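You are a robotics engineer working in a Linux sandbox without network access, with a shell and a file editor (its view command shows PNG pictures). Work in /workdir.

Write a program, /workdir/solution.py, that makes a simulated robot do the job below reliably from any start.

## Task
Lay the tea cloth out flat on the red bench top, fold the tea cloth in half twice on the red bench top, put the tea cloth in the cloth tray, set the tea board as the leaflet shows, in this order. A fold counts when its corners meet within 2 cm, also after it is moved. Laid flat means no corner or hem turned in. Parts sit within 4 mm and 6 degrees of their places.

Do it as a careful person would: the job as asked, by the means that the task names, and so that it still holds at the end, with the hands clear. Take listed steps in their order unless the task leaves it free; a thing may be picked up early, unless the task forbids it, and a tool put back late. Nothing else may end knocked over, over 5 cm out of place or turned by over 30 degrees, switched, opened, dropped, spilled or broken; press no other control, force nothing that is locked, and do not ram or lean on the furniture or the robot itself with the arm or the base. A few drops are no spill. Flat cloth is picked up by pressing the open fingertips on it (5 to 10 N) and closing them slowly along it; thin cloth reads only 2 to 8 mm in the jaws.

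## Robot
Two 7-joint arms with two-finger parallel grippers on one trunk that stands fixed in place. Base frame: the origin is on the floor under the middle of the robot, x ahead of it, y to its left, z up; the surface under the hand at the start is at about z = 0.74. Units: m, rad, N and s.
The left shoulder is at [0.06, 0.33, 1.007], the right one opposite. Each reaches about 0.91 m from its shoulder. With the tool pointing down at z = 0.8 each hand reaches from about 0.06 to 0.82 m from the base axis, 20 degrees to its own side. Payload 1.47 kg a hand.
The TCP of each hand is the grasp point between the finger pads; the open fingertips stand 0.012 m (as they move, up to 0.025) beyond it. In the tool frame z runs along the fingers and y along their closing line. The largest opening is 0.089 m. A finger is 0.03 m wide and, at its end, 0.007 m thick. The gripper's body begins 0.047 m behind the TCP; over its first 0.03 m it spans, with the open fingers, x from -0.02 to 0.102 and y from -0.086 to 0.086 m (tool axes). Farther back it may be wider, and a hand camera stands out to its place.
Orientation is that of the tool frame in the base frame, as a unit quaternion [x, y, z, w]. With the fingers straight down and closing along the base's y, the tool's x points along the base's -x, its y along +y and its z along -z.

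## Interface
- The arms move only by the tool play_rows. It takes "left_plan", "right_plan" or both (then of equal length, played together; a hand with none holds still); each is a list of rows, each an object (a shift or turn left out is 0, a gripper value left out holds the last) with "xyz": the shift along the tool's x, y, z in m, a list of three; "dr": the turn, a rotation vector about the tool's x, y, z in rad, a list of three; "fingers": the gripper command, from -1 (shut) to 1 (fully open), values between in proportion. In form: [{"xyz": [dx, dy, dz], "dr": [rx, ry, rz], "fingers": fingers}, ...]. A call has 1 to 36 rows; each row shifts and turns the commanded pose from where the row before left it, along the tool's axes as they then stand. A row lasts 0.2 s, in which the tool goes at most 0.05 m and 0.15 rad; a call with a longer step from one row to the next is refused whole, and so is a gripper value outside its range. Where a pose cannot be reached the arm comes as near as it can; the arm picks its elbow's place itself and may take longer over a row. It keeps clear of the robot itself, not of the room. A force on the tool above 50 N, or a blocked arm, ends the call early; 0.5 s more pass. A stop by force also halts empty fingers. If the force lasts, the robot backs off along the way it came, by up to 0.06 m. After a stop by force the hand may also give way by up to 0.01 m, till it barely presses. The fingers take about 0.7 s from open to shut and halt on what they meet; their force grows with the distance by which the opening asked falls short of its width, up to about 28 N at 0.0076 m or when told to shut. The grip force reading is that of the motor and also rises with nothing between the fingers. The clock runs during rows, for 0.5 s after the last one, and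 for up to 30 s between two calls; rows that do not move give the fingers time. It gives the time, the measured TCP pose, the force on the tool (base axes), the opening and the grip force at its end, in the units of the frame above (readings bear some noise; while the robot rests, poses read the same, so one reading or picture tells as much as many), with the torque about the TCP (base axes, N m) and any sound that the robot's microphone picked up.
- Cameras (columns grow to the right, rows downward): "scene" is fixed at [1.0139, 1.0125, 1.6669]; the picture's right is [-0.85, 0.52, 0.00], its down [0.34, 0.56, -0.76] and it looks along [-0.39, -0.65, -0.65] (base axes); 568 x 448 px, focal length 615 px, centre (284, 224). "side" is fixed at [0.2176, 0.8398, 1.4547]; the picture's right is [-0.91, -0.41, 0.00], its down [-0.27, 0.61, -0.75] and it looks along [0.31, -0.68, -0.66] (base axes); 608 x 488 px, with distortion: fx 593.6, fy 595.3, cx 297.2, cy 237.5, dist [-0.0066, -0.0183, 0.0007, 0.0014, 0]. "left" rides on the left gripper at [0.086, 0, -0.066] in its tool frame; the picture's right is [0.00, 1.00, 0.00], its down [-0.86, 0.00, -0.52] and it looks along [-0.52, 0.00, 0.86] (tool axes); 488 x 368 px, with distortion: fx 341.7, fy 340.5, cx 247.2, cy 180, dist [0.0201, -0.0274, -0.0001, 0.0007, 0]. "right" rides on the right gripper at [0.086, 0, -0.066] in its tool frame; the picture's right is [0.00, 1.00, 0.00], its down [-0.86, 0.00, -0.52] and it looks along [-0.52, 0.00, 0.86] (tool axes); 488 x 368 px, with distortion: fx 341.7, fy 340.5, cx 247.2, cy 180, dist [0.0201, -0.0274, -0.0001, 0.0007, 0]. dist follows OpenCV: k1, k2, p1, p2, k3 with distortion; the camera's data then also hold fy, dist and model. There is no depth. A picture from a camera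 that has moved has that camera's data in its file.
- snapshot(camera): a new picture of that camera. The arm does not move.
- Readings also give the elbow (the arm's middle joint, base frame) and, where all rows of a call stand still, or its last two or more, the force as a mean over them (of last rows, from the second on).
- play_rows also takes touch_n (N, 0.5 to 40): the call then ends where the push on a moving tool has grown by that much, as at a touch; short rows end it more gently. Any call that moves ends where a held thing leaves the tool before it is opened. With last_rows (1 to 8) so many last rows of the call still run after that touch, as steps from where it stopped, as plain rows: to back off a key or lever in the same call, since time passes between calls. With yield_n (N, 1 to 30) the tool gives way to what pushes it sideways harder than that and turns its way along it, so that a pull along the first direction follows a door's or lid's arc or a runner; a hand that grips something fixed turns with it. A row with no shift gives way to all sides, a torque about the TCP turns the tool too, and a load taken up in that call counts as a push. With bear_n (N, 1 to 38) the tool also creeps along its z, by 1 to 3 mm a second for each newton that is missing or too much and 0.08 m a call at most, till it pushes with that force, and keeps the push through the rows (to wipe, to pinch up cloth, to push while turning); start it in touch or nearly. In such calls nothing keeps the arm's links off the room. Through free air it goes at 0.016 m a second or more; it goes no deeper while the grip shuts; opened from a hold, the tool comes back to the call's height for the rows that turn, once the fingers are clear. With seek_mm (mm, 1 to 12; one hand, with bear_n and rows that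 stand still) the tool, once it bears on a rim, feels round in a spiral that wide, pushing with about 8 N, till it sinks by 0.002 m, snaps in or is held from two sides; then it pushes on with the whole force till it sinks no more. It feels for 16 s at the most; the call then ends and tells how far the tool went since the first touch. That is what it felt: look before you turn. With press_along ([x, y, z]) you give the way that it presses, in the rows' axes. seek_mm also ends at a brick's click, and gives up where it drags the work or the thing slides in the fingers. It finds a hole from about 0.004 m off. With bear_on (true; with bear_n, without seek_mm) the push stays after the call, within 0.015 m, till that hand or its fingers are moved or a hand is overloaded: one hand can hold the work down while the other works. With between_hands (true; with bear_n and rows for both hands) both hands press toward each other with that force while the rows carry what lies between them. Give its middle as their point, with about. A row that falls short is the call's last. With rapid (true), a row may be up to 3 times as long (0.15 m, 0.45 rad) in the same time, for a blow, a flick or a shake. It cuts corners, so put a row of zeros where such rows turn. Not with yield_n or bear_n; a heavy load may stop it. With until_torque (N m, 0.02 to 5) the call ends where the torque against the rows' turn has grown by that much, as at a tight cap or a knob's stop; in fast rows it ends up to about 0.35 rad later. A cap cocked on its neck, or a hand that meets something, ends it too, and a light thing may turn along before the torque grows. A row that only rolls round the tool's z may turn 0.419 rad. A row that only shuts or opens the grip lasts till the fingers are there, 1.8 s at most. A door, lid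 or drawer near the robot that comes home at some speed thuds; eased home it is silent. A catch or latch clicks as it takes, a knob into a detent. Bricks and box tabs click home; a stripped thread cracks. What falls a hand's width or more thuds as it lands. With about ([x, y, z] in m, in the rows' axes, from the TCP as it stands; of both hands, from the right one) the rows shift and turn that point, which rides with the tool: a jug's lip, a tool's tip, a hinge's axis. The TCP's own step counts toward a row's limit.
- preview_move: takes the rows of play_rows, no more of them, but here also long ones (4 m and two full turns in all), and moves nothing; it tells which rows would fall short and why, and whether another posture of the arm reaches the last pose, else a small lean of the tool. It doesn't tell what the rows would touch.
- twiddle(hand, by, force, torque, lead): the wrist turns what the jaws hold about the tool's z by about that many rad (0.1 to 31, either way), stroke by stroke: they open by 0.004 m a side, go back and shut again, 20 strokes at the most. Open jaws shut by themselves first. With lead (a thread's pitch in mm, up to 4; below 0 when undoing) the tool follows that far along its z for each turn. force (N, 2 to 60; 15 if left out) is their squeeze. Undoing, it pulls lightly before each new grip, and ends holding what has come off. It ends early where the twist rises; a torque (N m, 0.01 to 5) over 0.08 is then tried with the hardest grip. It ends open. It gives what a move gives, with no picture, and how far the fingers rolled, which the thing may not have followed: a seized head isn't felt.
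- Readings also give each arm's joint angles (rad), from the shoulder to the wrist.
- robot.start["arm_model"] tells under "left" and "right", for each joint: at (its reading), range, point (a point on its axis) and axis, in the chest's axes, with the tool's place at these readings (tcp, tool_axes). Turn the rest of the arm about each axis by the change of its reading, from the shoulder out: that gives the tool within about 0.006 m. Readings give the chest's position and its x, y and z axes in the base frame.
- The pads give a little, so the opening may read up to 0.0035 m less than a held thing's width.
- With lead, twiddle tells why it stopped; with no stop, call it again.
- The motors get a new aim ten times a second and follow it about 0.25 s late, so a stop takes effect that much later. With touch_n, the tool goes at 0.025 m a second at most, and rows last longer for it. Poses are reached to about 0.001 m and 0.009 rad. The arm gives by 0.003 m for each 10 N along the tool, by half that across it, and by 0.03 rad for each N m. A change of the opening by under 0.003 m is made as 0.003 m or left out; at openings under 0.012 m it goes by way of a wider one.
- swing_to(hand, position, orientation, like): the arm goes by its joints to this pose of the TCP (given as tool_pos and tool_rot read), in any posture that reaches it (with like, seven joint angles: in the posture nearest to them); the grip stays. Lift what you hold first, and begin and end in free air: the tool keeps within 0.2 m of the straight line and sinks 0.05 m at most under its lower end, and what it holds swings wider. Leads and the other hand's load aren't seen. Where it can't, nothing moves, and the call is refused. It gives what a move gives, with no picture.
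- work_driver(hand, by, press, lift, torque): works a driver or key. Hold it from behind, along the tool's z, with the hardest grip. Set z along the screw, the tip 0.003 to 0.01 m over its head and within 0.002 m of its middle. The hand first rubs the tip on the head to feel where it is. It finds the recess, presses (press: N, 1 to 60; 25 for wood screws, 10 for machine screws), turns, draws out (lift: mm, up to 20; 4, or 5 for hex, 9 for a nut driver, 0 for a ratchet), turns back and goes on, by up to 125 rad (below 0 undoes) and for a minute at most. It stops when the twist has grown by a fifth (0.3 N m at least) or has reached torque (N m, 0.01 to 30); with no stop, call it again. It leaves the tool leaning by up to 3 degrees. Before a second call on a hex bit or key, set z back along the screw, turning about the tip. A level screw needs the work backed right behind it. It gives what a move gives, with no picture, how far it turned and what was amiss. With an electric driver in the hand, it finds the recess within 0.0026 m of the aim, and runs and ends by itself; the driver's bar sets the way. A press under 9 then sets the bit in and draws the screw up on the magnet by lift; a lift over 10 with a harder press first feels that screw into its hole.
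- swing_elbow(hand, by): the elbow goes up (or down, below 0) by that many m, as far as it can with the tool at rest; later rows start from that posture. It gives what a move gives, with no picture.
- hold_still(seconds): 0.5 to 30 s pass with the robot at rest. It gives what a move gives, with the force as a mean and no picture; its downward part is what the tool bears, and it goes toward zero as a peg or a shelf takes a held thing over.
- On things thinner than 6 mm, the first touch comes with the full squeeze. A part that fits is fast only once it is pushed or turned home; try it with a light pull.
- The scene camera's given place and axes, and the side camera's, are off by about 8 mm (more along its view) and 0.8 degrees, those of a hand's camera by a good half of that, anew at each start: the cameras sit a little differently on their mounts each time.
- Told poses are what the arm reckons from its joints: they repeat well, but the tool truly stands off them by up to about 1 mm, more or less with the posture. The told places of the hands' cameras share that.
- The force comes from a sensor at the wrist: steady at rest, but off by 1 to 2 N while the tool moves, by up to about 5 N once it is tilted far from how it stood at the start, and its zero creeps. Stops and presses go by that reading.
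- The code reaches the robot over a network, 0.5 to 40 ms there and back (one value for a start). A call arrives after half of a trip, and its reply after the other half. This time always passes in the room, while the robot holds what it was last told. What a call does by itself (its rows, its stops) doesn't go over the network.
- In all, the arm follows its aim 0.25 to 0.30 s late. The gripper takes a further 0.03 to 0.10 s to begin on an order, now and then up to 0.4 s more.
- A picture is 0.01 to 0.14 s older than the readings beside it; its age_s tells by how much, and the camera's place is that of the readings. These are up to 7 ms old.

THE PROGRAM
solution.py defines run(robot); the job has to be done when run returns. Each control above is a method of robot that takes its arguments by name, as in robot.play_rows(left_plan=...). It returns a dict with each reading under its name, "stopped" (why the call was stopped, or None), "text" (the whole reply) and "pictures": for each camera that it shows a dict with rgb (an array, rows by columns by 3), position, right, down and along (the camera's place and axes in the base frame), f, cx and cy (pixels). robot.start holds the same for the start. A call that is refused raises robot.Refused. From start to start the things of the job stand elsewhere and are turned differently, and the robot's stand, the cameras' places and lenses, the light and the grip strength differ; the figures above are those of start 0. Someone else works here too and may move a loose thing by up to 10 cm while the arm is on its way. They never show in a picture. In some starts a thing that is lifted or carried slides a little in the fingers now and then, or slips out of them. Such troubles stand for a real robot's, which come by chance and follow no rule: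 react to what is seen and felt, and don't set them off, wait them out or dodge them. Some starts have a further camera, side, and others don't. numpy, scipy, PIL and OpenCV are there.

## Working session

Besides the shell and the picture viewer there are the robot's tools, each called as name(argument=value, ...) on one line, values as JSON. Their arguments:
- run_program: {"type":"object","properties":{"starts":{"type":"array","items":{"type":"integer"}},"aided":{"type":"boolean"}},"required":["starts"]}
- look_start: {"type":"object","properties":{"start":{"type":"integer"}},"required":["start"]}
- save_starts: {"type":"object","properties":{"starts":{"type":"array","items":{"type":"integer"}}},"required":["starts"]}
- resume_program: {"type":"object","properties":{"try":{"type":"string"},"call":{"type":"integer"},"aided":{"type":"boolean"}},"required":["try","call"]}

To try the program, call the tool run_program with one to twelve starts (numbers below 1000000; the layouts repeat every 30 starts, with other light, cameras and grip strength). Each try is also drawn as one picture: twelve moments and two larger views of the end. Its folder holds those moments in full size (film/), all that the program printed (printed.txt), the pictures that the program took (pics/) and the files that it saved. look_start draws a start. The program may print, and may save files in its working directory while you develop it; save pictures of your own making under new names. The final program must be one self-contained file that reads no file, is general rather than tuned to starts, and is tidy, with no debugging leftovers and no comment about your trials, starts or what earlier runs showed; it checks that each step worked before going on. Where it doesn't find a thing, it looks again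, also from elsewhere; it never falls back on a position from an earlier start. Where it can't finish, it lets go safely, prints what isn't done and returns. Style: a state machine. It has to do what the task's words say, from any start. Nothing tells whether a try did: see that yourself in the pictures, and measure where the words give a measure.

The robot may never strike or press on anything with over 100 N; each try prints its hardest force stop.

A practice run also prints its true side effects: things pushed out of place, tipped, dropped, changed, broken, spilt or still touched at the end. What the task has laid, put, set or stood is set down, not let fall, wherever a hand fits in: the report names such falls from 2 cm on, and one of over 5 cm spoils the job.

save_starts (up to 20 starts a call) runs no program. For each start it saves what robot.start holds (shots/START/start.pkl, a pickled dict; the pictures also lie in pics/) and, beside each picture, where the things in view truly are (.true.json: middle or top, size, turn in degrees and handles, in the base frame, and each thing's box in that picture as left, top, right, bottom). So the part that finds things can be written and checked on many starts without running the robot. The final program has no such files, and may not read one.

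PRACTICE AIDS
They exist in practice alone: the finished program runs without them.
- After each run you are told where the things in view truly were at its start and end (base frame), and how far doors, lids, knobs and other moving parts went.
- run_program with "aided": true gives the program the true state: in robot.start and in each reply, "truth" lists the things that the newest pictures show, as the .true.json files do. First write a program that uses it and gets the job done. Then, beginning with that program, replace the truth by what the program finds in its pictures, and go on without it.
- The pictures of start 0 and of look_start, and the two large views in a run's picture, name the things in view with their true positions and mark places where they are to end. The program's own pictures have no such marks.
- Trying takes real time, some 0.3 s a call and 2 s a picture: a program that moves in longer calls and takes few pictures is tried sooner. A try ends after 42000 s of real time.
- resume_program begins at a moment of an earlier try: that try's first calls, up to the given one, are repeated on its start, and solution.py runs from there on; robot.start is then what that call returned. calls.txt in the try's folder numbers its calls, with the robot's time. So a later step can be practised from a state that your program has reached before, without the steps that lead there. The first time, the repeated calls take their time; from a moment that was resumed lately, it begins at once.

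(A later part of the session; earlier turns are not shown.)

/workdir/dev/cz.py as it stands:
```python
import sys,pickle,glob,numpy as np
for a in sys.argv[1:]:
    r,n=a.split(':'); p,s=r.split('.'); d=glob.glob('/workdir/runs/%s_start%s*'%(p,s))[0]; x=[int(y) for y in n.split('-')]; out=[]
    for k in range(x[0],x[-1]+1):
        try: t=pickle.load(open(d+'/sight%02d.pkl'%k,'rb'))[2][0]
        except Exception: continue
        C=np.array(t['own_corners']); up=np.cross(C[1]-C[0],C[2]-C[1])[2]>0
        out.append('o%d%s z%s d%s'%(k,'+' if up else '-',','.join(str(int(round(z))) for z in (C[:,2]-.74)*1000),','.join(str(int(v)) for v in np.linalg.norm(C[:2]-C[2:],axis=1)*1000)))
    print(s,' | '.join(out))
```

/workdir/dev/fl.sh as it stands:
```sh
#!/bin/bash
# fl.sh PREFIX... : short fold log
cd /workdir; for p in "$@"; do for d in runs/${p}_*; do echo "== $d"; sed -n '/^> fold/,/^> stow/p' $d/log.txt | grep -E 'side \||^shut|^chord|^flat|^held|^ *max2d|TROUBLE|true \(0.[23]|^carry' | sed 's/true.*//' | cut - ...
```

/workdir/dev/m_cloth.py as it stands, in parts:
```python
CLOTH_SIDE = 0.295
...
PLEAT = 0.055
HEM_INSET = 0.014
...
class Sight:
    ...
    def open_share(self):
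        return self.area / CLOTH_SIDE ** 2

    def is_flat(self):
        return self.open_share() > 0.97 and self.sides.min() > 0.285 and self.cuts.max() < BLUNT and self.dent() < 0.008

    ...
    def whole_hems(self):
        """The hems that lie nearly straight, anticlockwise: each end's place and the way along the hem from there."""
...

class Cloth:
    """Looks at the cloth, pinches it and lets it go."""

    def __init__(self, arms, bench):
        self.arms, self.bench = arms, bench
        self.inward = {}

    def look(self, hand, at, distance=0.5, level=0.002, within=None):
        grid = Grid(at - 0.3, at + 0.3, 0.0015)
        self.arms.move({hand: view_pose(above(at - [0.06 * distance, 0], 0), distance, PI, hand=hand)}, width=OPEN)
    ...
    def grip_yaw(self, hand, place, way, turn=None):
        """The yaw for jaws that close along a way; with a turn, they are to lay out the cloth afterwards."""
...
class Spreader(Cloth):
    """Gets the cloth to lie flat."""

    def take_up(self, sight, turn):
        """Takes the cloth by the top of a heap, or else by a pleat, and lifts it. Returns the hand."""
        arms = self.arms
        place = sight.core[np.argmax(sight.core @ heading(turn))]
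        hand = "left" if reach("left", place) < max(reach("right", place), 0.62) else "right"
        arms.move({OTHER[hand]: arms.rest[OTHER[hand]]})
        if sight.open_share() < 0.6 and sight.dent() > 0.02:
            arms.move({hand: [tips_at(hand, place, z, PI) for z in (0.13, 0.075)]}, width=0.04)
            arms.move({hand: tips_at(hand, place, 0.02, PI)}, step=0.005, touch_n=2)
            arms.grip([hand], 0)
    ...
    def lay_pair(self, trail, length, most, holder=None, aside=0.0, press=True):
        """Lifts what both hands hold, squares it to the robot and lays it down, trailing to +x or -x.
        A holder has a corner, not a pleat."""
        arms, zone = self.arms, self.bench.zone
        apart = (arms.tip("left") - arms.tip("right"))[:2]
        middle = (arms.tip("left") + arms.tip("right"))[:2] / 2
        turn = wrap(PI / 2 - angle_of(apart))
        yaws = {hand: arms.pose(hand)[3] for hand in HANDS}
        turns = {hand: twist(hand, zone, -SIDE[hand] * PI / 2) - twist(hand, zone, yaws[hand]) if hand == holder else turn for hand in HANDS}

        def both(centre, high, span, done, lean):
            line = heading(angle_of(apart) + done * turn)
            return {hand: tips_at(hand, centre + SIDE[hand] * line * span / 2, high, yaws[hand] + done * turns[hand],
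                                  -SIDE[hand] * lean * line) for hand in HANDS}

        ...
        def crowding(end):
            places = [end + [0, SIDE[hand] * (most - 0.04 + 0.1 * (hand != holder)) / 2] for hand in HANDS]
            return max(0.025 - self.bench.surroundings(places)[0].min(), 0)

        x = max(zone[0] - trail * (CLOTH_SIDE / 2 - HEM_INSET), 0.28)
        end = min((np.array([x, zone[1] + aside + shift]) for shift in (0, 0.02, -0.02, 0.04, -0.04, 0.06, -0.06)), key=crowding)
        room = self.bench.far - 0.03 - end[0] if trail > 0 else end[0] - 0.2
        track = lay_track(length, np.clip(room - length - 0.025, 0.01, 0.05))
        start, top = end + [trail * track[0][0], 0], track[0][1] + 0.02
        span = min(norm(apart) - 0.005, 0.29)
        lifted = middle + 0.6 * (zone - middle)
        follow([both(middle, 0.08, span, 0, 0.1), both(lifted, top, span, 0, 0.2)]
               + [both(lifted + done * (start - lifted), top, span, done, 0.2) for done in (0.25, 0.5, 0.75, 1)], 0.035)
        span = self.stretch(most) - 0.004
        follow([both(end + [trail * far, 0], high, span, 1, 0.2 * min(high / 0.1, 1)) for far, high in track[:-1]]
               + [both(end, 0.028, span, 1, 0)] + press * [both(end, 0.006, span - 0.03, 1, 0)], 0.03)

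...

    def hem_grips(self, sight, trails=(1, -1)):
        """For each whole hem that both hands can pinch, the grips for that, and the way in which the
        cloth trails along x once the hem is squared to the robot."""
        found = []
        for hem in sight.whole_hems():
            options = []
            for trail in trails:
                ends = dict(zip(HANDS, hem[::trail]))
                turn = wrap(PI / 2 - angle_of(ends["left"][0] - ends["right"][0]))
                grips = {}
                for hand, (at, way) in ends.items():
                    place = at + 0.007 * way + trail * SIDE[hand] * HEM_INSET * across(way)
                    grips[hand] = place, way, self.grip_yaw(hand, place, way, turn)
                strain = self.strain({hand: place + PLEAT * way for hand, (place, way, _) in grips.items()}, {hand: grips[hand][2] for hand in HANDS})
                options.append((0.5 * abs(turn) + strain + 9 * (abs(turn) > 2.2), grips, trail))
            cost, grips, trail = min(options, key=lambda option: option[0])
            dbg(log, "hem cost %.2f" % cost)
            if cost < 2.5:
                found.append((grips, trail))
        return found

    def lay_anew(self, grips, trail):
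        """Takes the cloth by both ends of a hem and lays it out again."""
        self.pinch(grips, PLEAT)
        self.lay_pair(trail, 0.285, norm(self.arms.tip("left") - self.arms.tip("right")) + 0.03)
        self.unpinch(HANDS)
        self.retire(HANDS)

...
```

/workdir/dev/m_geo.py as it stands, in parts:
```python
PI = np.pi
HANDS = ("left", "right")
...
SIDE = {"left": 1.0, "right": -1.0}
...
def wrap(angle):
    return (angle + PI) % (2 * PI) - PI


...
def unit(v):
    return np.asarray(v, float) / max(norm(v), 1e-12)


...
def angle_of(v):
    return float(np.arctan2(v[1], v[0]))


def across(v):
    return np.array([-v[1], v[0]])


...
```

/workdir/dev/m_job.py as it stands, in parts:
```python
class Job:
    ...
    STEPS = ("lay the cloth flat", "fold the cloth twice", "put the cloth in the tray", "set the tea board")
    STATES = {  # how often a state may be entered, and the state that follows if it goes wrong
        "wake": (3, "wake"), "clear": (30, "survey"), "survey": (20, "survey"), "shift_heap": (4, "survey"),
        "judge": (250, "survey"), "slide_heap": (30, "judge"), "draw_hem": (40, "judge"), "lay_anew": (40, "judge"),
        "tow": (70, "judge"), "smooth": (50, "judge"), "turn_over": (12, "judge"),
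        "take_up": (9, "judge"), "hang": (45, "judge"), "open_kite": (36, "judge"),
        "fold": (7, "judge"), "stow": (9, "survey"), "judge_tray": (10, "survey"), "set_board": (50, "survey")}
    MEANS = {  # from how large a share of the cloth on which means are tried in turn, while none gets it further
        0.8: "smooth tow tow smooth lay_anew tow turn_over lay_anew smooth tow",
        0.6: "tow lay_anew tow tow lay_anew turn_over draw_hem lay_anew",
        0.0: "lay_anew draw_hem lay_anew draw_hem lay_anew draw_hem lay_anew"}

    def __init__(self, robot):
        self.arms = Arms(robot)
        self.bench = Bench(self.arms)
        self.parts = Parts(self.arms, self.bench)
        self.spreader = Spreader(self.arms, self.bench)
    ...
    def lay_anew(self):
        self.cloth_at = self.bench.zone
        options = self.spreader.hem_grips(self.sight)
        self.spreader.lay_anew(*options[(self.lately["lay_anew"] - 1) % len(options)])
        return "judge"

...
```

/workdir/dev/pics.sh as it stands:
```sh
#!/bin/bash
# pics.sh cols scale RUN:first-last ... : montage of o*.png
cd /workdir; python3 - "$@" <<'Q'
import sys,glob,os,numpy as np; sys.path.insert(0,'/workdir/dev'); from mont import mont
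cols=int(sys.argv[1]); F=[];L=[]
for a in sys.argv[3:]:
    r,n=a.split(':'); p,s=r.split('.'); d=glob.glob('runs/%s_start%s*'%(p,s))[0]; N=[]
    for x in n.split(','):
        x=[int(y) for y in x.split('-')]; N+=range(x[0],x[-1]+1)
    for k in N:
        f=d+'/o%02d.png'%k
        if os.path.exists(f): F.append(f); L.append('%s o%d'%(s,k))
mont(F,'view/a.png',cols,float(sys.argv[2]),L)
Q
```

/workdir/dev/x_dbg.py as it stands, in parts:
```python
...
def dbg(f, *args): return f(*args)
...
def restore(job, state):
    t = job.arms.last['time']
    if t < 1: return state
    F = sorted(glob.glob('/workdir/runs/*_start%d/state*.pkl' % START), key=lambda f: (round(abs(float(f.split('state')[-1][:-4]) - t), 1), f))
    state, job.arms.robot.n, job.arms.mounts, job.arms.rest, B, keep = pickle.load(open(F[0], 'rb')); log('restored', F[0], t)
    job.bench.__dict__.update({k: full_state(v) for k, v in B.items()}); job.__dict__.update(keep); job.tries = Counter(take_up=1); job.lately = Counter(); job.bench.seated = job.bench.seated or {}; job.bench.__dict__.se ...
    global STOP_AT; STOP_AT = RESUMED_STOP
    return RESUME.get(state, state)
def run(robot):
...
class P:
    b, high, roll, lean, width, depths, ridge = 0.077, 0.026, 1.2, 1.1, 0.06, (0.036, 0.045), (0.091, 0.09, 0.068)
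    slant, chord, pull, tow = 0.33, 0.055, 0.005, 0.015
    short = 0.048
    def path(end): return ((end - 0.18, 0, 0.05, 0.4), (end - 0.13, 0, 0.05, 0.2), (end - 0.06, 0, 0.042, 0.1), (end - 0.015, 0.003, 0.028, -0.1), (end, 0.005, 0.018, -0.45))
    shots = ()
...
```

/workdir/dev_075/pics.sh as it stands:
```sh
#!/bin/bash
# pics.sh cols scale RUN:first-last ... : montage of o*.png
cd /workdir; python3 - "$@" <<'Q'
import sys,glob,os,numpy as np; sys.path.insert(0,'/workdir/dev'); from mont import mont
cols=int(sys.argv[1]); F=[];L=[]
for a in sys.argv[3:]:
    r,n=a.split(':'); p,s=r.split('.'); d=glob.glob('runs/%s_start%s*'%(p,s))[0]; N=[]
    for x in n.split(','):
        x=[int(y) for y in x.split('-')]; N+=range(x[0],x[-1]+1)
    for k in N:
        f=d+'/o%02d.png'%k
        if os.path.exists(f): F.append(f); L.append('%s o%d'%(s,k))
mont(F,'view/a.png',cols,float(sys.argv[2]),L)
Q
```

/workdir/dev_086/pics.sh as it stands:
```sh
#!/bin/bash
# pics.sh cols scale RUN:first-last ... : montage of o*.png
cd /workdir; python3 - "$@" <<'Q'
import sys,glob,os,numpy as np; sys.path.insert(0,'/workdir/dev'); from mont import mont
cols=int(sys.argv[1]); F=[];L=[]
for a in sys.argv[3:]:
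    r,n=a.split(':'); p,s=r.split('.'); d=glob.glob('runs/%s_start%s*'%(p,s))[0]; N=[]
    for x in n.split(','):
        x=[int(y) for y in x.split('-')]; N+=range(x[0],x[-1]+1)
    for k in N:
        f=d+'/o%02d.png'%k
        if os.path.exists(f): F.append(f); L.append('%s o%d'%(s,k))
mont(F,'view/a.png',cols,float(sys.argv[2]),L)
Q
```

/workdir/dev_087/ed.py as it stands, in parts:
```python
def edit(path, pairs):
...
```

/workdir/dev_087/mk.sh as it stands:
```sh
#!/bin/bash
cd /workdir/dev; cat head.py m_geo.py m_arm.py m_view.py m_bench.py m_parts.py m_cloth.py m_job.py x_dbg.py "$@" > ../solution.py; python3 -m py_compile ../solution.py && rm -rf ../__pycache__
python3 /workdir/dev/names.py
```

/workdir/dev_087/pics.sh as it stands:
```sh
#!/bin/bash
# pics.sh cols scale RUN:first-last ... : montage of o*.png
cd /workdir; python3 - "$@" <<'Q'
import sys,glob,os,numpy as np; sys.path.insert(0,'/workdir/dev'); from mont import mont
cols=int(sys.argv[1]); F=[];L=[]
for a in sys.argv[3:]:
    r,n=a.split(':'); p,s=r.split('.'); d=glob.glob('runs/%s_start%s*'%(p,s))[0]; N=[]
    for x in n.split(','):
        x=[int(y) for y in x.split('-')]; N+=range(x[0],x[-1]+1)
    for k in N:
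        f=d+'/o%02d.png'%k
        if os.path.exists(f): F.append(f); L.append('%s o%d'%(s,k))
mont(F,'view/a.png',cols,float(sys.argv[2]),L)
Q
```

```bash
cd /workdir; dev/fl.sh 102 103; dev/pics.sh 4 1 102.326:3,5,6,8,9 103.323:3,5,6,8,9
```

```text
== runs/102_start326
   side | r [ .418 -.201  .765] w0.0025 
shut max2d 293 max3d 293 [[-20 144 7] [16 -139 4] [19 -146 1] [-16 143 1]] top .84
chord .060 tip to far end .255 length .307
flat max2d 283 max3d 287 [[1 140 8] [-1 -138 43] [-5 -143 46] [5 140 1]] top .794
carry4 max2d 23 max3d 52 [[-4 11 8] [5 -9 39] [-1 -12 48] [0 11 1]] top .792
held max2d 22 max3d 52 [[-4 10 8] [6 -8 39] [-1 -12 48] [-1 10 1]] top .792
  o9 sides [146 146 146 150] area .254 cuts [2 2 8 4] dent 2 
      max2d 11 max3d 11 [[-4 3 5] [5 -3 6] [0 -2 9] [-1 3 1]] top .76
== runs/103_start323
   side | r [ .417 -.159  .764] w0.0029 
shut max2d 293 max3d 293 [[-18 144 7] [16 -141 3] [19 -147 1] [-15 143 1]] top .84
chord .057 tip to far end .259 length .305
flat max2d 283 max3d 287 [[2 141 7] [-2 -139 47] [-4 -142 48] [3 141 1]] top .794
carry4 max2d 25 max3d 51 [[-4 10 7] [8 -5 32] [-2 -15 45] [-2 10 1]] top .789
held max2d 25 max3d 51 [[-5 10 7] [8 -5 32] [-2 -15 45] [-3 10 1]] top .789
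  o9 sides [146 147 147 146] area .250 cuts [2 3 3 0] dent 1 
      max2d 11 max3d 11 [[-2 5 3] [5 -2 5] [-2 -6 5] [0 4 1]] top .76
```

View /workdir/view/a.png

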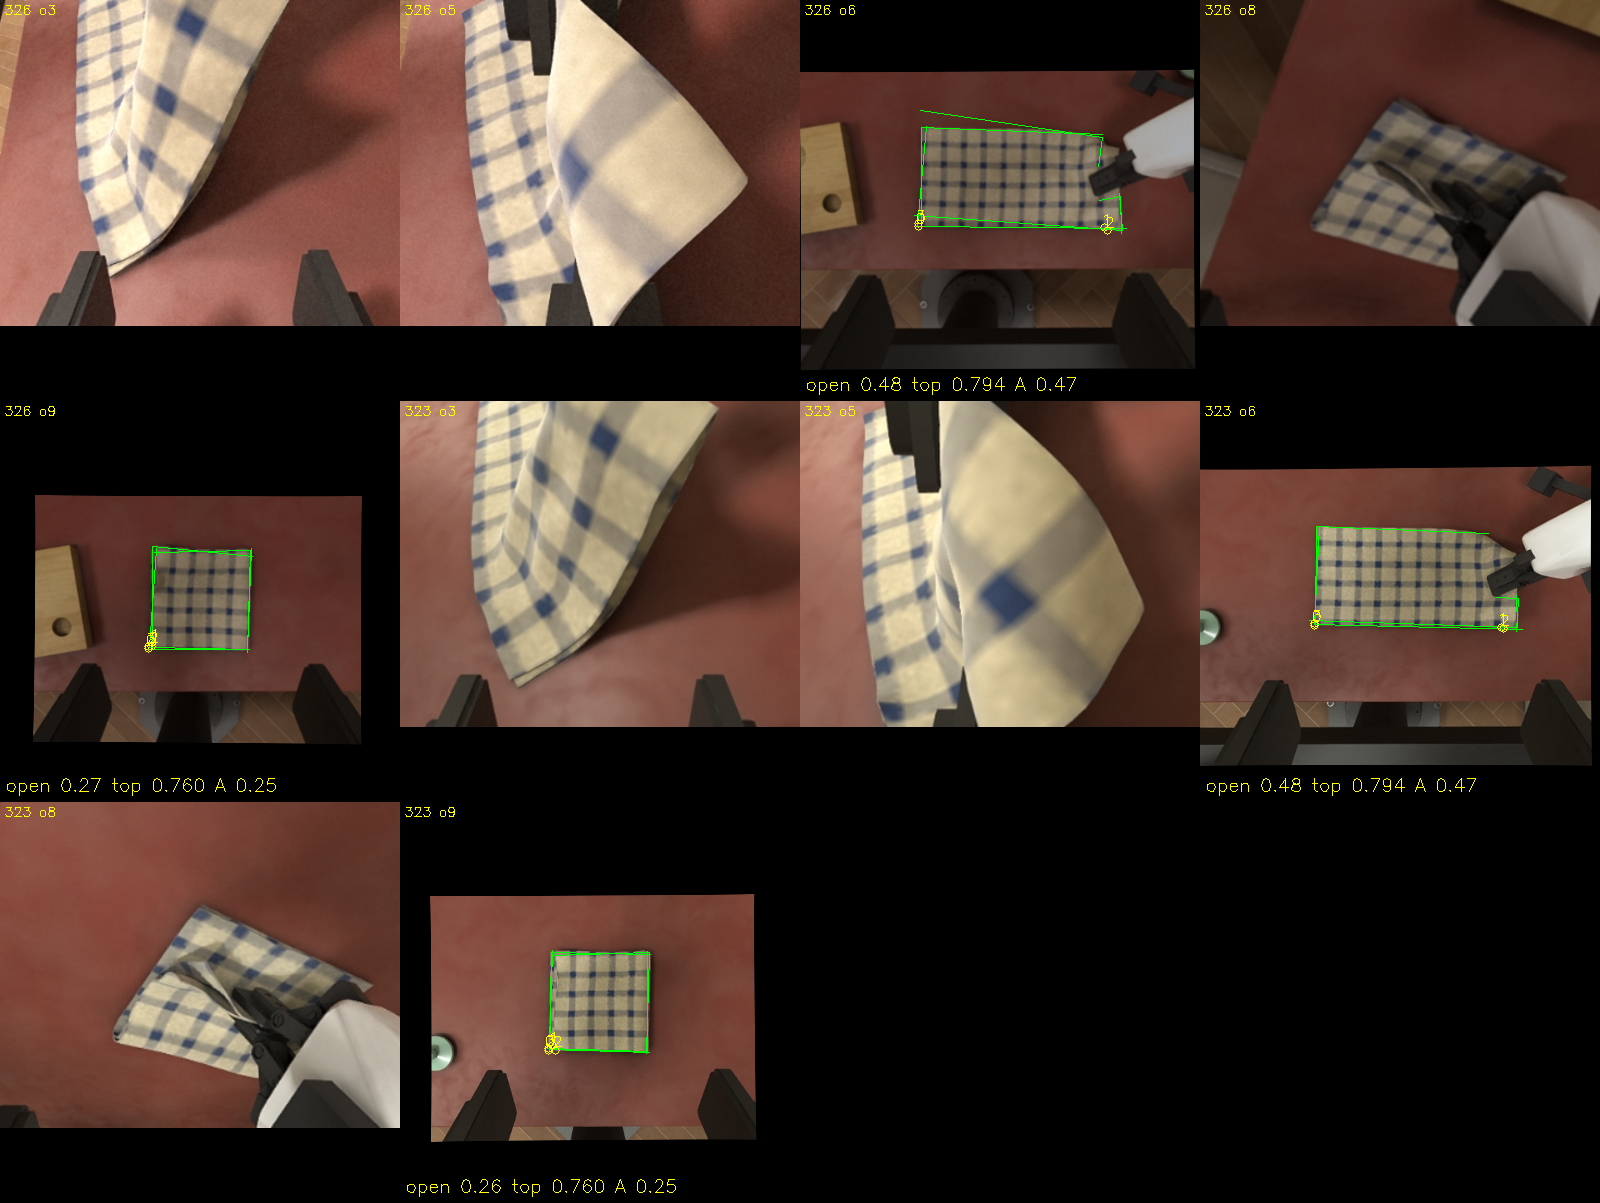

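```bash
cd /workdir; cat dev/seq.sh; dev/seq.sh 100 | cut -c1-900; dev/pics.sh 6 0.66 100.301:1-24
```

```text
#!/bin/bash
# seq.sh PREFIX : compact state sequence of each run
cd /workdir; python3 - $1 <<'Q'
import sys,glob,re
for d in sorted(glob.glob('runs/%s_*'%sys.argv[1])):
    out=[];wall=0;last=None
    for l in open(d+'/log.txt'):
        if l.startswith('>'):
            w=l.split(); wall=w[-1]; s=w[1]
            k={'judge':'','clear':'c','hang':'h','take_up':'UP','open_kite':'K','lay_anew':'A','smooth':'S','draw_hem':'D','slide_heap':'sl','tow':'t','sweep':'W','turn_over':'TURN','set_board':'b','wake':''}.get(s,s)
            if k: out.append(k+('@'+w[3] if s in('fold','stow','turn_over') else ''))
            last=s
        elif l.startswith('TROUBLE'): out.append('!'+('' if 'let_go' in l else '('+' '.join(l.split()[2:5])+')'))
        elif last=='judge' and ' sides ' in l:
            m=re.search(r'(o\d+) .*area +([\d.]+).*true \(?([\w.]+)',l); out.append('[%s %s]'%(m[1],m[3]))
        elif 'max2d' in l and l.startswith('   '): out.append('<'+l.split()[1]+'>')
        elif l.startswith('zone'): out.append(l.strip()[4:].split('parts')[0])
    print(d[-3:],'wall',wall,' '.join(out).replace('c c','cc').replace('c c','cc').replace('h h','hh').replace('h h','hh'))
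Q
301 wall 2865  [.48 .  ] near .275 far .795  ccccc !(caddy cannot be) survey cc !(grip on the) survey ccc [o1 0.24] sl [o2 0.28] D [o3 0.45] D [o4 0.46] A [o5 0.74] t [o6 0.96] S [o7 0.9] t [o8 0.93] t [o9 0.94] W [o10 0.92] S [o11 0.91] t [o12 0.94] W [o13 0.81] S [o14 0.92] TURN@505 [o15 0.83] S [o16 0.81] S [o17 0.84] t [o18 0.86] t [o19 0.85] W [o20 0.84] t [o21 0.85] W [o22 0.84] sl [o23 0.84] TURN@684 [o24 0.81] S [o25 0.83] S [o26 0.84] t [o27 0.85] S [o28 0.84] S [o29 0.82] t [o30 0.83] t [o31 0.84] W
305 wall 2009  [.48 .  ] near .27 far .79  cccccccc shift_heap survey cc [o2 0.22] D [o3 0.29] D [o4 0.39] D [o5 0.46] D [o6 0.53] D [o7 0.55] D [o8 0.59] t [o9 0.63] t [o10 0.71] t [o11 0.75] t [o12 0.75] A [o13 0.86] S [o14 0.85] t [o15 0.88] t [o16 0.94] S [o17 0.88] t [o18 0.92] t [o19 0.94] W [o20 0.53] sl [o21 0.67] t [o22 0.81] S [o23 0.85] S [o24 0.87] t
307 wall 4110  [ .525 -.01 ] near .325 far .775  cccccc shift_heap survey c shift_heap survey cc shift_heap survey c [o4 0.28] sl [o5 0.28] sl [o6 0.28] D [o7 0.42] D !(left hand fell) ! [o8 0.31] D [o9 0.39] A [o10 0.8] S [o11 0.76] t [o12 0.76] A [o13 0.74] t [o14 0.73] t [o15 0.75] D [o16 0.75] UP h K !(move was stopped:) [o18 0.42] D [o19 0.53] D [o20 0.54] D [o21 0.68] t [o22 0.72] t [o23 0.72] t [o24 0.72] D [o25 0.62] A [o26 0.66] UP h !(tip of the) [o27 0.24] UP h K K K [o32 0.35] sl [o33 0.35] sl [o34 0.35] A [o35 0.41] D [o36 0.4] A [o37 0.47] D [o38 0.46] A [o39 0.43] D [o40 0.43] D
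311 wall 2111  [ .53  -.055] near .33 far .8  cccccccc shift_heap survey cc [o2 0.27] sl [o3 0.27] sl [o4 0.27] D [o5 0.41] A [o6 0.73] t [o7 0.84] S [o8 0.94] S [o9 0.97] S [o10 0.99] S [o11 0.99] fold@391 <13> stow@435 <13> judge_tray <8> survey b b b b b b b b b b b
319 wall 3097  [ .525 -.08 ] near .325 far .9  cccccccc [o1 0.28] sl [o2 0.28] sl [o3 0.28] sl [o4 0.28] D [o5 0.28] D [o6 0.28] D [o7 0.28] UP hhh K [o10 0.74] t [o11 0.77] t [o12 0.79] t [o13 0.79] t [o14 0.79] D [o15 0.66] A [o16 0.94] S [o17 0.99] fold@439 <14> stow@482 <14> judge_tray <13> survey b b b b !(caddy does not) survey b b b b b b
322 wall 2843  [.48  .035] near .27 far .835  cccccccc [o1 0.24] sl [o2 0.27] D [o3 0.51] A [o4 0.88] S [o5 0.91] S [o6 1.0] S [o7 0.99] t [o8 0.99] S [o9 0.95] t [o10 0.97] W [o11 1.0] t [o12 1.0] W [o13 0.95] TURN@419 [o14 0.78] t [o15 0.79] A [o16 0.84] S [o17 0.92] S [o18 1.0] S [o19 1.0] t [o20 1.0] S [o21 1.0] t [o22 1.0] W [o23 1.0] t [o24 0.99] W [o25 0.93] TURN@668 [o26 0.83] S [o27 0.84] t [o28 0.83] t [o29 0.83] W [o30 0.84] S [o31 0.85] t [o32 0.85] W !(left hand fell)
323 wall 2146  [ .455 -.05 ] near .22 far .675  cccccccc [o1 0.24] sl [o2 0.26] D [o3 0.53] A [o4 0.9] S [o5 0.99] S [o6 1.0] fold@275 <50> stow@319 <50> judge_tray <54> survey b b b !(move was stopped:) survey b b b b !(caddy does not) survey b b b b b b b
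324 wall 3098  [.48 .06] near .275 far .76  ccccc [o1 0.25] D [o2 0.43] A [o3 0.66] t [o4 0.79] t [o5 0.88] S [o6 0.91] t [o7 0.93] S [o8 0.91] t [o9 0.92] t [o10 0.95] W [o11 0.89] S [o12 0.92] t [o13 0.93] W !(move was stopped:) [o14 0.41] sl [o15 0.44] D [o16 0.41] D [o17 0.34] A [o18 0.58] D [o19 0.58] A [o20 0.91] S [o21 0.97] S [o22 0.98] S [o23 0.98] fold@557 <32> stow@601 <32> judge_tray <25> survey b b b b b b b b b b b b
325 wall 3212  [.475 .005] near .27 far .74  cccccc !(grip on the) survey cc [o1 0.23] sl [o2 0.27] D [o3 0.48] A [o4 0.77] t [o5 0.92] S [o6 0.99] S [o7 0.99] fold@324 !(short side was) [o12 0.29] sl [o13 0.31] D [o14 0.38] D [o15 0.33] sl [o16 0.35] D [o17 0.38] A [o18 0.34] D [o19 0.4] A [o20 0.81] S [o21 0.95] S [o22 0.95] S [o23 0.98] t [o24 0.96] t [o25 0.96] W [o26 0.36] sl [o27 0.66] t [o28 0.7] t [o29 0.84] S [o30 0.84] t [o31 0.86] t [o32 0.86] W [o33 0.95] S [o34 0.99] S [o35 0.99] t [o36 0.93] sl [o37 0.97] S
326 wall 3708  [ .48  -.095] near .275 far .72  ccccccccc [o1 0.19] sl [o2 0.23] D [o3 0.41] A [o4 0.7] t [o5 0.87] S [o6 0.92] S [o7 0.99] fold@308 !(short side was) [o12 0.29] sl [o13 0.33] D [o14 0.38] D [o15 0.38] D [o16 0.38] D [o17 0.36] UP hhhhh K K K K !(cloth does not) [o23 0.29] sl [o24 0.29] D [o25 0.47] D !(left hand fell) [o26 0.45] D [o27 0.44] D [o28 0.51] D [o29 0.5] A [o30 0.76] t [o31 0.92] S [o32 0.9] t [o33 0.91] t [o34 0.93] W [o35 0.7] t
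327 wall 2519  [ .43  -.015] near .23 far .655  cccccccc [o1 0.28] sl [o2 0.39] A [o3 0.37] D [o4 0.6] A [o5 0.83] S [o6 0.92] S [o7 0.92] S [o8 0.9] t [o9 0.91] t [o10 0.98] S [o11 0.92] S [o12 0.99] fold@395 <13> stow@438 <13> judge_tray <12> survey b !(pot does not) survey b b b b b b b b b b b b b
328 wall 2367  [.485 .005] near .28500000000000003 far .74  ccc !(move was stopped:) survey cccccc [o1 0.25] sl [o2 0.28] D [o3 0.5] A [o4 0.89] S [o5 0.96] S [o6 0.98] S [o7 1.0] fold@357 <10> stow@402 <10> judge_tray <6> survey b b !(pot does not) survey b b b b b b !(move was stopped:) survey b b b b b b b b b
```

View /workdir/view/a.png

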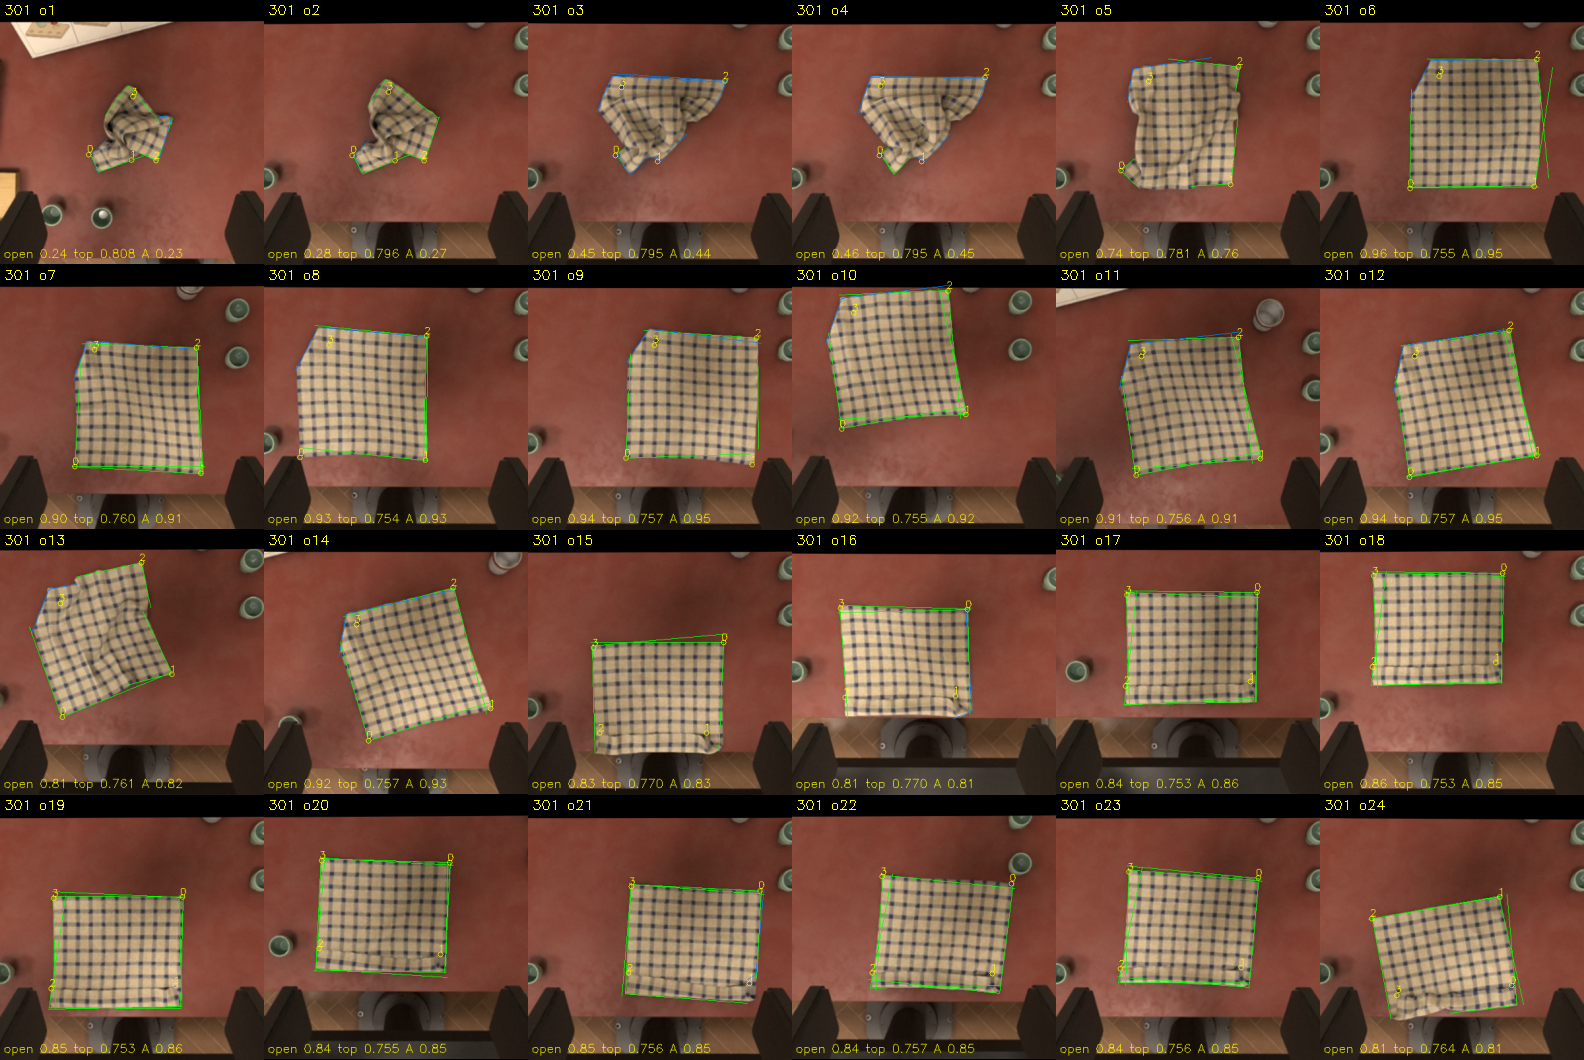

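```bash
cd /workdir; python3 dev/cz.py 100.322:5-25 | cut -c1-150; dev/pics.sh 6 0.66 100.322:3-20 100.305:7-24
```

```text
322 o5+ z4,1,1,1 d389,386 | o6+ z5,1,1,1 d419,387 | o7+ z4,1,1,1 d419,389 | o8+ z4,1,1,1 d418,387 | o9+ z5,1,1,1 d397,394 | o10+ z5,1,1,1 d403,391 | o
```

View /workdir/view/a.png

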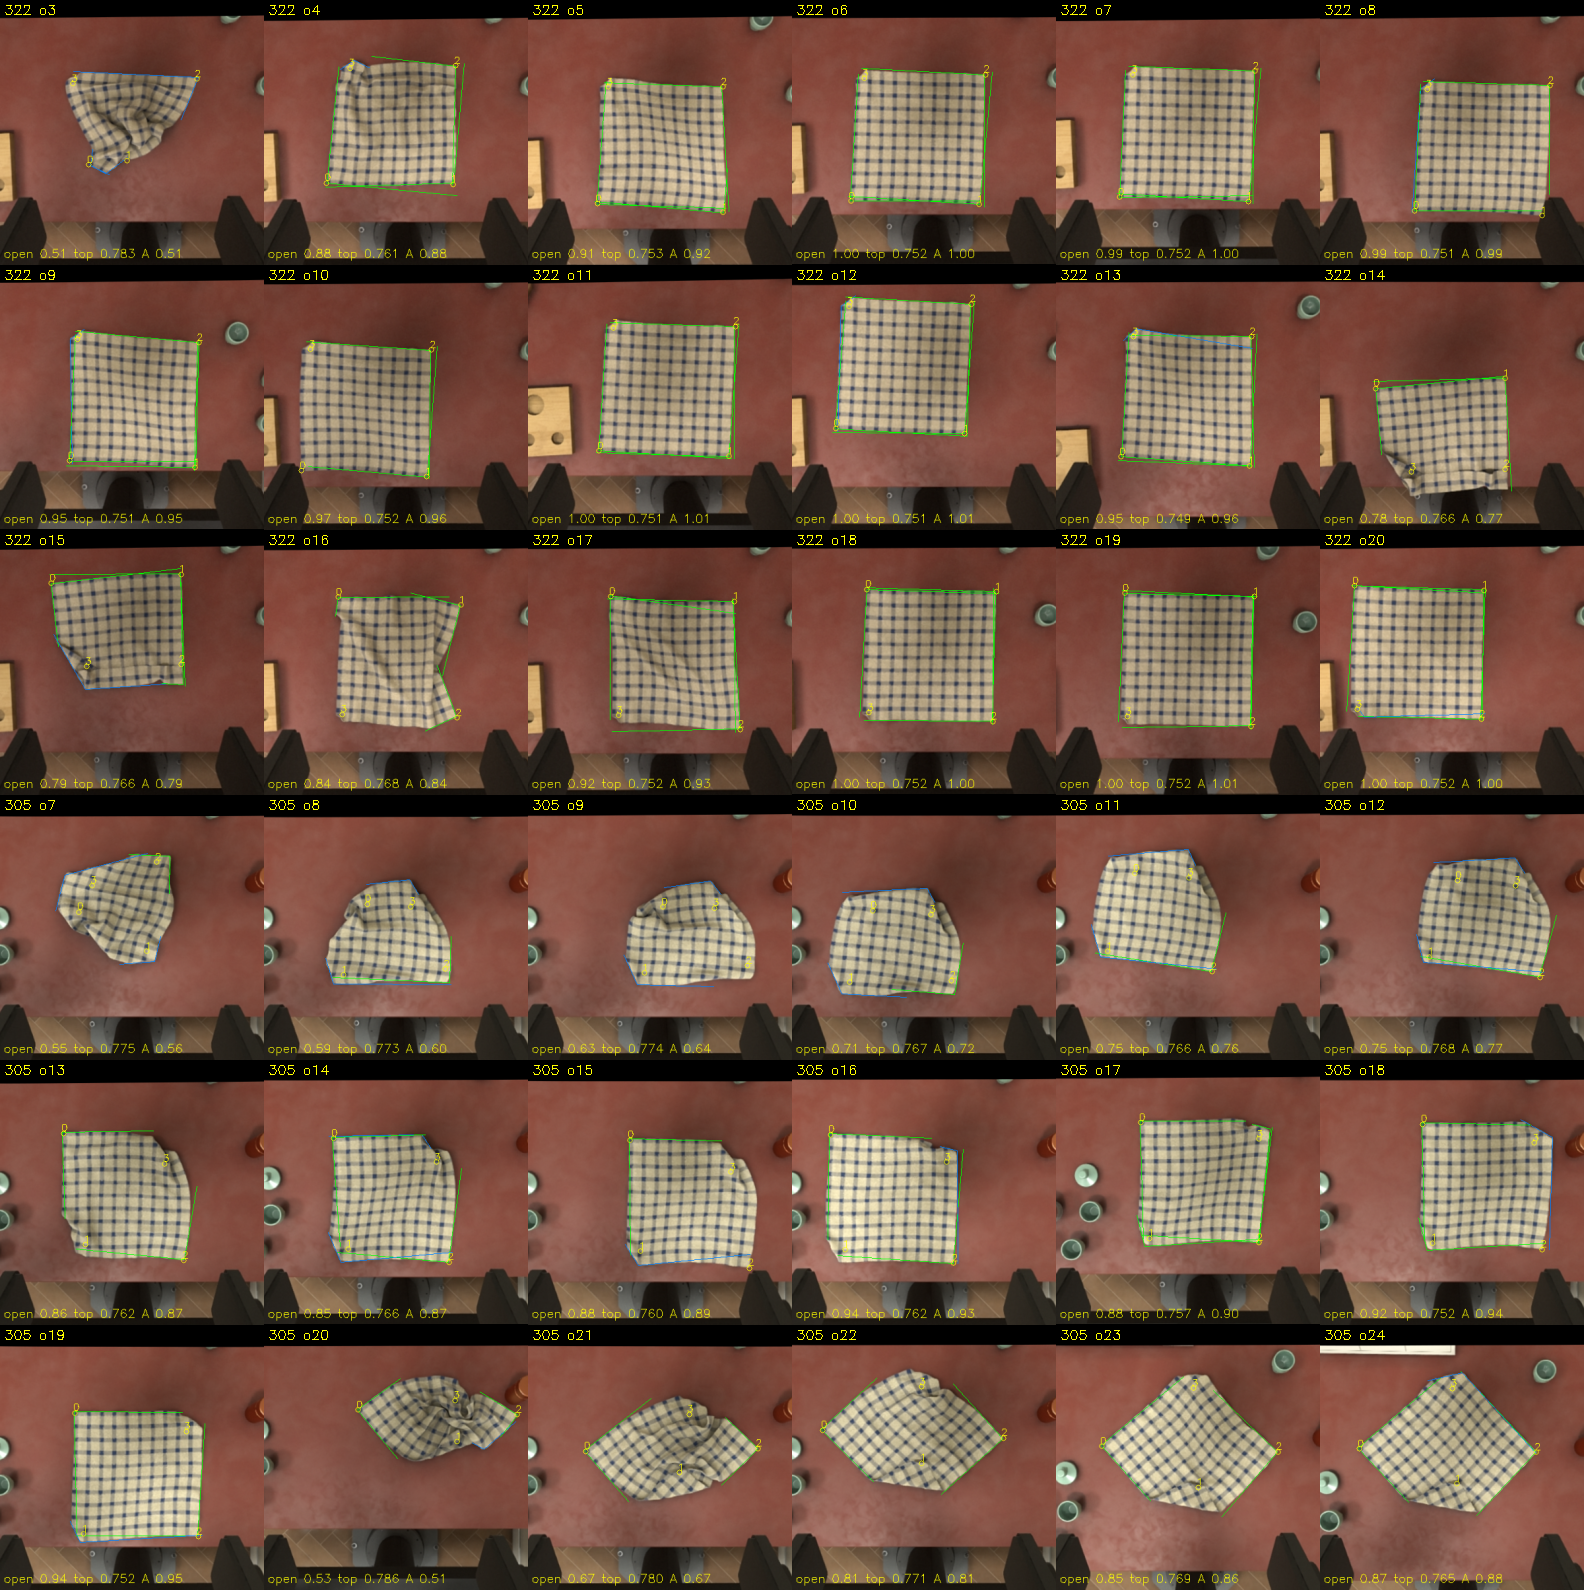

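```bash
cd /workdir/dev; cat > /tmp/p1.py <<'Q'
from ed import edit
edit('m_cloth.py',[
('''    def is_flat(self):''','''    def fault_towards(self, way):
        """How much cloth is missing on the side that a way points to, and not on the side opposite."""
        ahead = (self.quad - self.centre) @ way > 0
        missing = np.clip(self.cuts - 0.007, 0, 0.03)
        return missing[ahead].sum() - missing[~ahead].sum() + np.clip(CLOTH_SIDE - 0.012 - np.ptp(self.edge @ way), 0, 0.03)

    def is_flat(self):'''),
('''class Cloth:
''','''def scrape_track(far):
    """The same for a cloth whose end is let down over an edge so far away, and then drawn back across it."""
    return [(far - run, high) for run, high in ((-0.025, 0.31), (-0.025, 0.235), (0.07, 0.185), (0.17, 0.09), (0.215, 0.04), (far - 0.01, 0.03), (far, 0.01))]


class Cloth:
'''),
('''    """Gets the cloth to lie flat."""
''','''    """Gets the cloth to lie flat."""

    last_trail = 0
'''),
('''        A holder has a corner, not a pleat."""''','''        A holder has a corner, not a pleat. Without one, the bench's edge scrapes out what is turned under."""'''),
('''                                  -SIDE[hand] * lean * line) for hand in HANDS}''','''                                  -SIDE[hand] * lean * line - [np.interp(centre[0], [0.15, 0.33], [0.8, 0]) * (high > 0.15), 0]) for hand in HANDS}'''),
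('''        start, top = end +''','''        if trail < 0 and not holder and end[0] - self.bench.near < 0.42:
            track = scrape_track(end[0] - self.bench.near)
        self.last_trail = trail
        start, top = end +'''),
(('    def hem_grips(','    def lay_anew(self, grips'),'''    def hem_grips(self, sight, trails=(1, -1)):
        """For each whole hem that both hands can pinch, the grips for that, and the way in which the cloth trails
        along x once the hem is squared to the robot. On a cloth that is nearly flat, those far from its faults come first."""
        found, nearly_flat = [], sight.open_share() > 0.75
        for hem in sight.whole_hems():
            options, inward = [], across(unit(hem[1][0] - hem[0][0]))
            for trail in trails:
                ends = dict(zip(HANDS, hem[::trail]))
                turn = wrap(PI / 2 - angle_of(ends["left"][0] - ends["right"][0]))
                grips = {}
                for hand, (at, way) in ends.items():
                    place = at + 0.007 * way + trail * SIDE[hand] * HEM_INSET * across(way)
                    grips[hand] = place, way, self.grip_yaw(hand, place, way, turn)
                strain = self.strain({hand: place + PLEAT * way for hand, (place, way, _) in grips.items()}, {hand: grips[hand][2] for hand in HANDS})
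                dbg(log, "hem", inward, trail, "turn %.2f strain %.2f fault %.3f" % (turn, strain, sight.fault_towards(inward)))
                if 0.5 * abs(turn) + strain < 2.5 and abs(turn) < 2.2:
                    options.append((0.5 * abs(turn) + strain + 1.5 * nearly_flat * (trail > 0), grips, trail))
            if options:
                cost, grips, trail = min(options, key=lambda option: option[0])
                cost += 1.2 * (inward[0] * self.last_trail > 0.7) - 200 * sight.fault_towards(inward)
                found.append((cost if nearly_flat else len(found), grips, trail))
        return [option[1:] for option in sorted(found, key=lambda option: option[0])]

''')])
edit('m_job.py',[('''options[(self.lately["lay_anew"] - 1) % len(options)])''','''options[(self.lately["lay_anew"] - 1) % len(options) * (self.best_share < 0.75)])'''),
('"smooth tow tow smooth lay_anew tow turn_over lay_anew smooth tow"','"smooth tow lay_anew smooth smooth lay_anew smooth smooth tow lay_anew smooth smooth turn_over lay_anew smooth smooth lay_anew smooth smooth"'),
])
edit('x_dbg.py',[("short = 0.048","short = 0.043"),("(end - 0.015, 0.003, 0.028, -0.1), (end, 0.005, 0.018, -0.45)","(end - 0.015, 0.002, 0.028, -0.1), (end, 0.003, 0.018, -0.45)"),
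("    global STOP_AT; STOP_AT = RESUMED_STOP\n","    global STOP_AT; STOP_AT = RESUMED_STOP; globals().get('on_resume', id)(job)\n")])
Q
PYTHONPATH=. python3 /tmp/p1.py
cat > e41.py <<'Q'
STOP_AT, RESUME, CAP, CORNER_SHOTS, RESUMED_STOP = (), {'turn_over': 'judge', 'sweep': 'judge', 'tow': 'judge'}, 230, False, ('survey', 'take_up', 'fold', 'turn_over')
def on_resume(job): job.best_share = 1.0; job.lately.update(smooth=1, tow=1)
Q
./mk.sh e41.py; cd ..; cat dev/hems.py | head -30; cat dev/chk2.py
```

```text
import sys,re; sys.path.insert(0,'/workdir/dev'); from lib import *
exec(src())
def judge_sights(pat='runs/07[4-6]_*'):
    for d in sorted(glob.glob(pat)):
        last=None; st=sorted(glob.glob(d+'/state*.pkl'),key=lambda f:float(f.split('state')[-1][:-4]))
        if not os.path.exists(d+'/log.txt') or len(st)<2: continue
        B=pickle.load(open(st[-1],'rb'))[4]
        for l in open(d+'/log.txt'):
            if l.startswith('>'): last=l.split()[1]
            m=re.match(r'\s+o(\d+) sides',l)
            if m and last=='judge' and os.path.exists(d+'/sight%02d.pkl'%int(m[1])): yield d,int(m[1]),B
def load(d,k,B):
    D,low,t=pickle.load(open(d+'/sight%02d.pkl'%k,'rb'))
    v=View.__new__(View); v.__dict__.update(D); G=Grid(low,low+.6,.0015)
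    b=Bench(None); b.__dict__.update({k:(Box(*x[1:]) if isinstance(x,tuple) and x[0]=='Box' else x) for k,x in B.items()})
    b.loose=[Part([k for k in KINDS if k.name==x[1]][0],*x[2:]) for x in B['loose']]
    return v,G,Sight(v,G,b.open_cells(G),.002),(t[0] if t else None)
import sys; sys.path.insert(0,'/workdir/dev')
exec(open('/workdir/dev/hems.py').read())
A=list(judge_sights('runs/087_*')); out=[]
import random; random.seed(1); random.shuffle(A)
for d,k,B in A:
    v,G,s,t=load(d,k,B)
    if not .4<s.open_share()<.95: continue
    b=Bench(None); b.__dict__.update({k:(Box(*x[1:]) if isinstance(x,tuple) and x[0]=='Box' else x) for k,x in B.items()})
    b.loose=[Part([k for k in KINDS if k.name==x[1]][0],*x[2:]) for x in B['loose']]
    b.seated={}; sp=Spreader(None,b); g=sp.hem_grips(s)
    im=v.plan(G,BENCH_Z+.002)[0][::-1,::-1,::-1].copy()
    def px(p): return tuple(np.round(np.array(G.shape) - 1 - (p[:2] - G.low) / G.cell).astype(int)[::-1].tolist())
    for n,(grips,trail) in enumerate(g[:2]):
        for h,(p,w,y) in grips.items():
            c=(0,255,0) if n==0 else (255,200,0)
            cv2.circle(im,px(p),4,c,-1); cv2.line(im,px(p),px(p+w*.06),c,2); cv2.putText(im,h[0]+'%+d'%trail,px(p),0,.5,(0,0,0),2)
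    for p in s.slack_hems()[:1]:
        for q in p: cv2.circle(im,px(q),7,(255,0,255),1)
    if t:
        for q in np.array(t['own_corners']): cv2.circle(im,px(q),3,(0,255,255),1)
    cv2.putText(im,'%s %d %.2f'%(d[-3:],k,s.open_share()),(5,20),0,.6,(255,255,255),1); out.append(im[30:370,30:370])
    if len(out)==20: break
cv2.imwrite('view/a.png',np.vstack([np.hstack(out[i:i+5]) for i in range(0,20,5)]))
```

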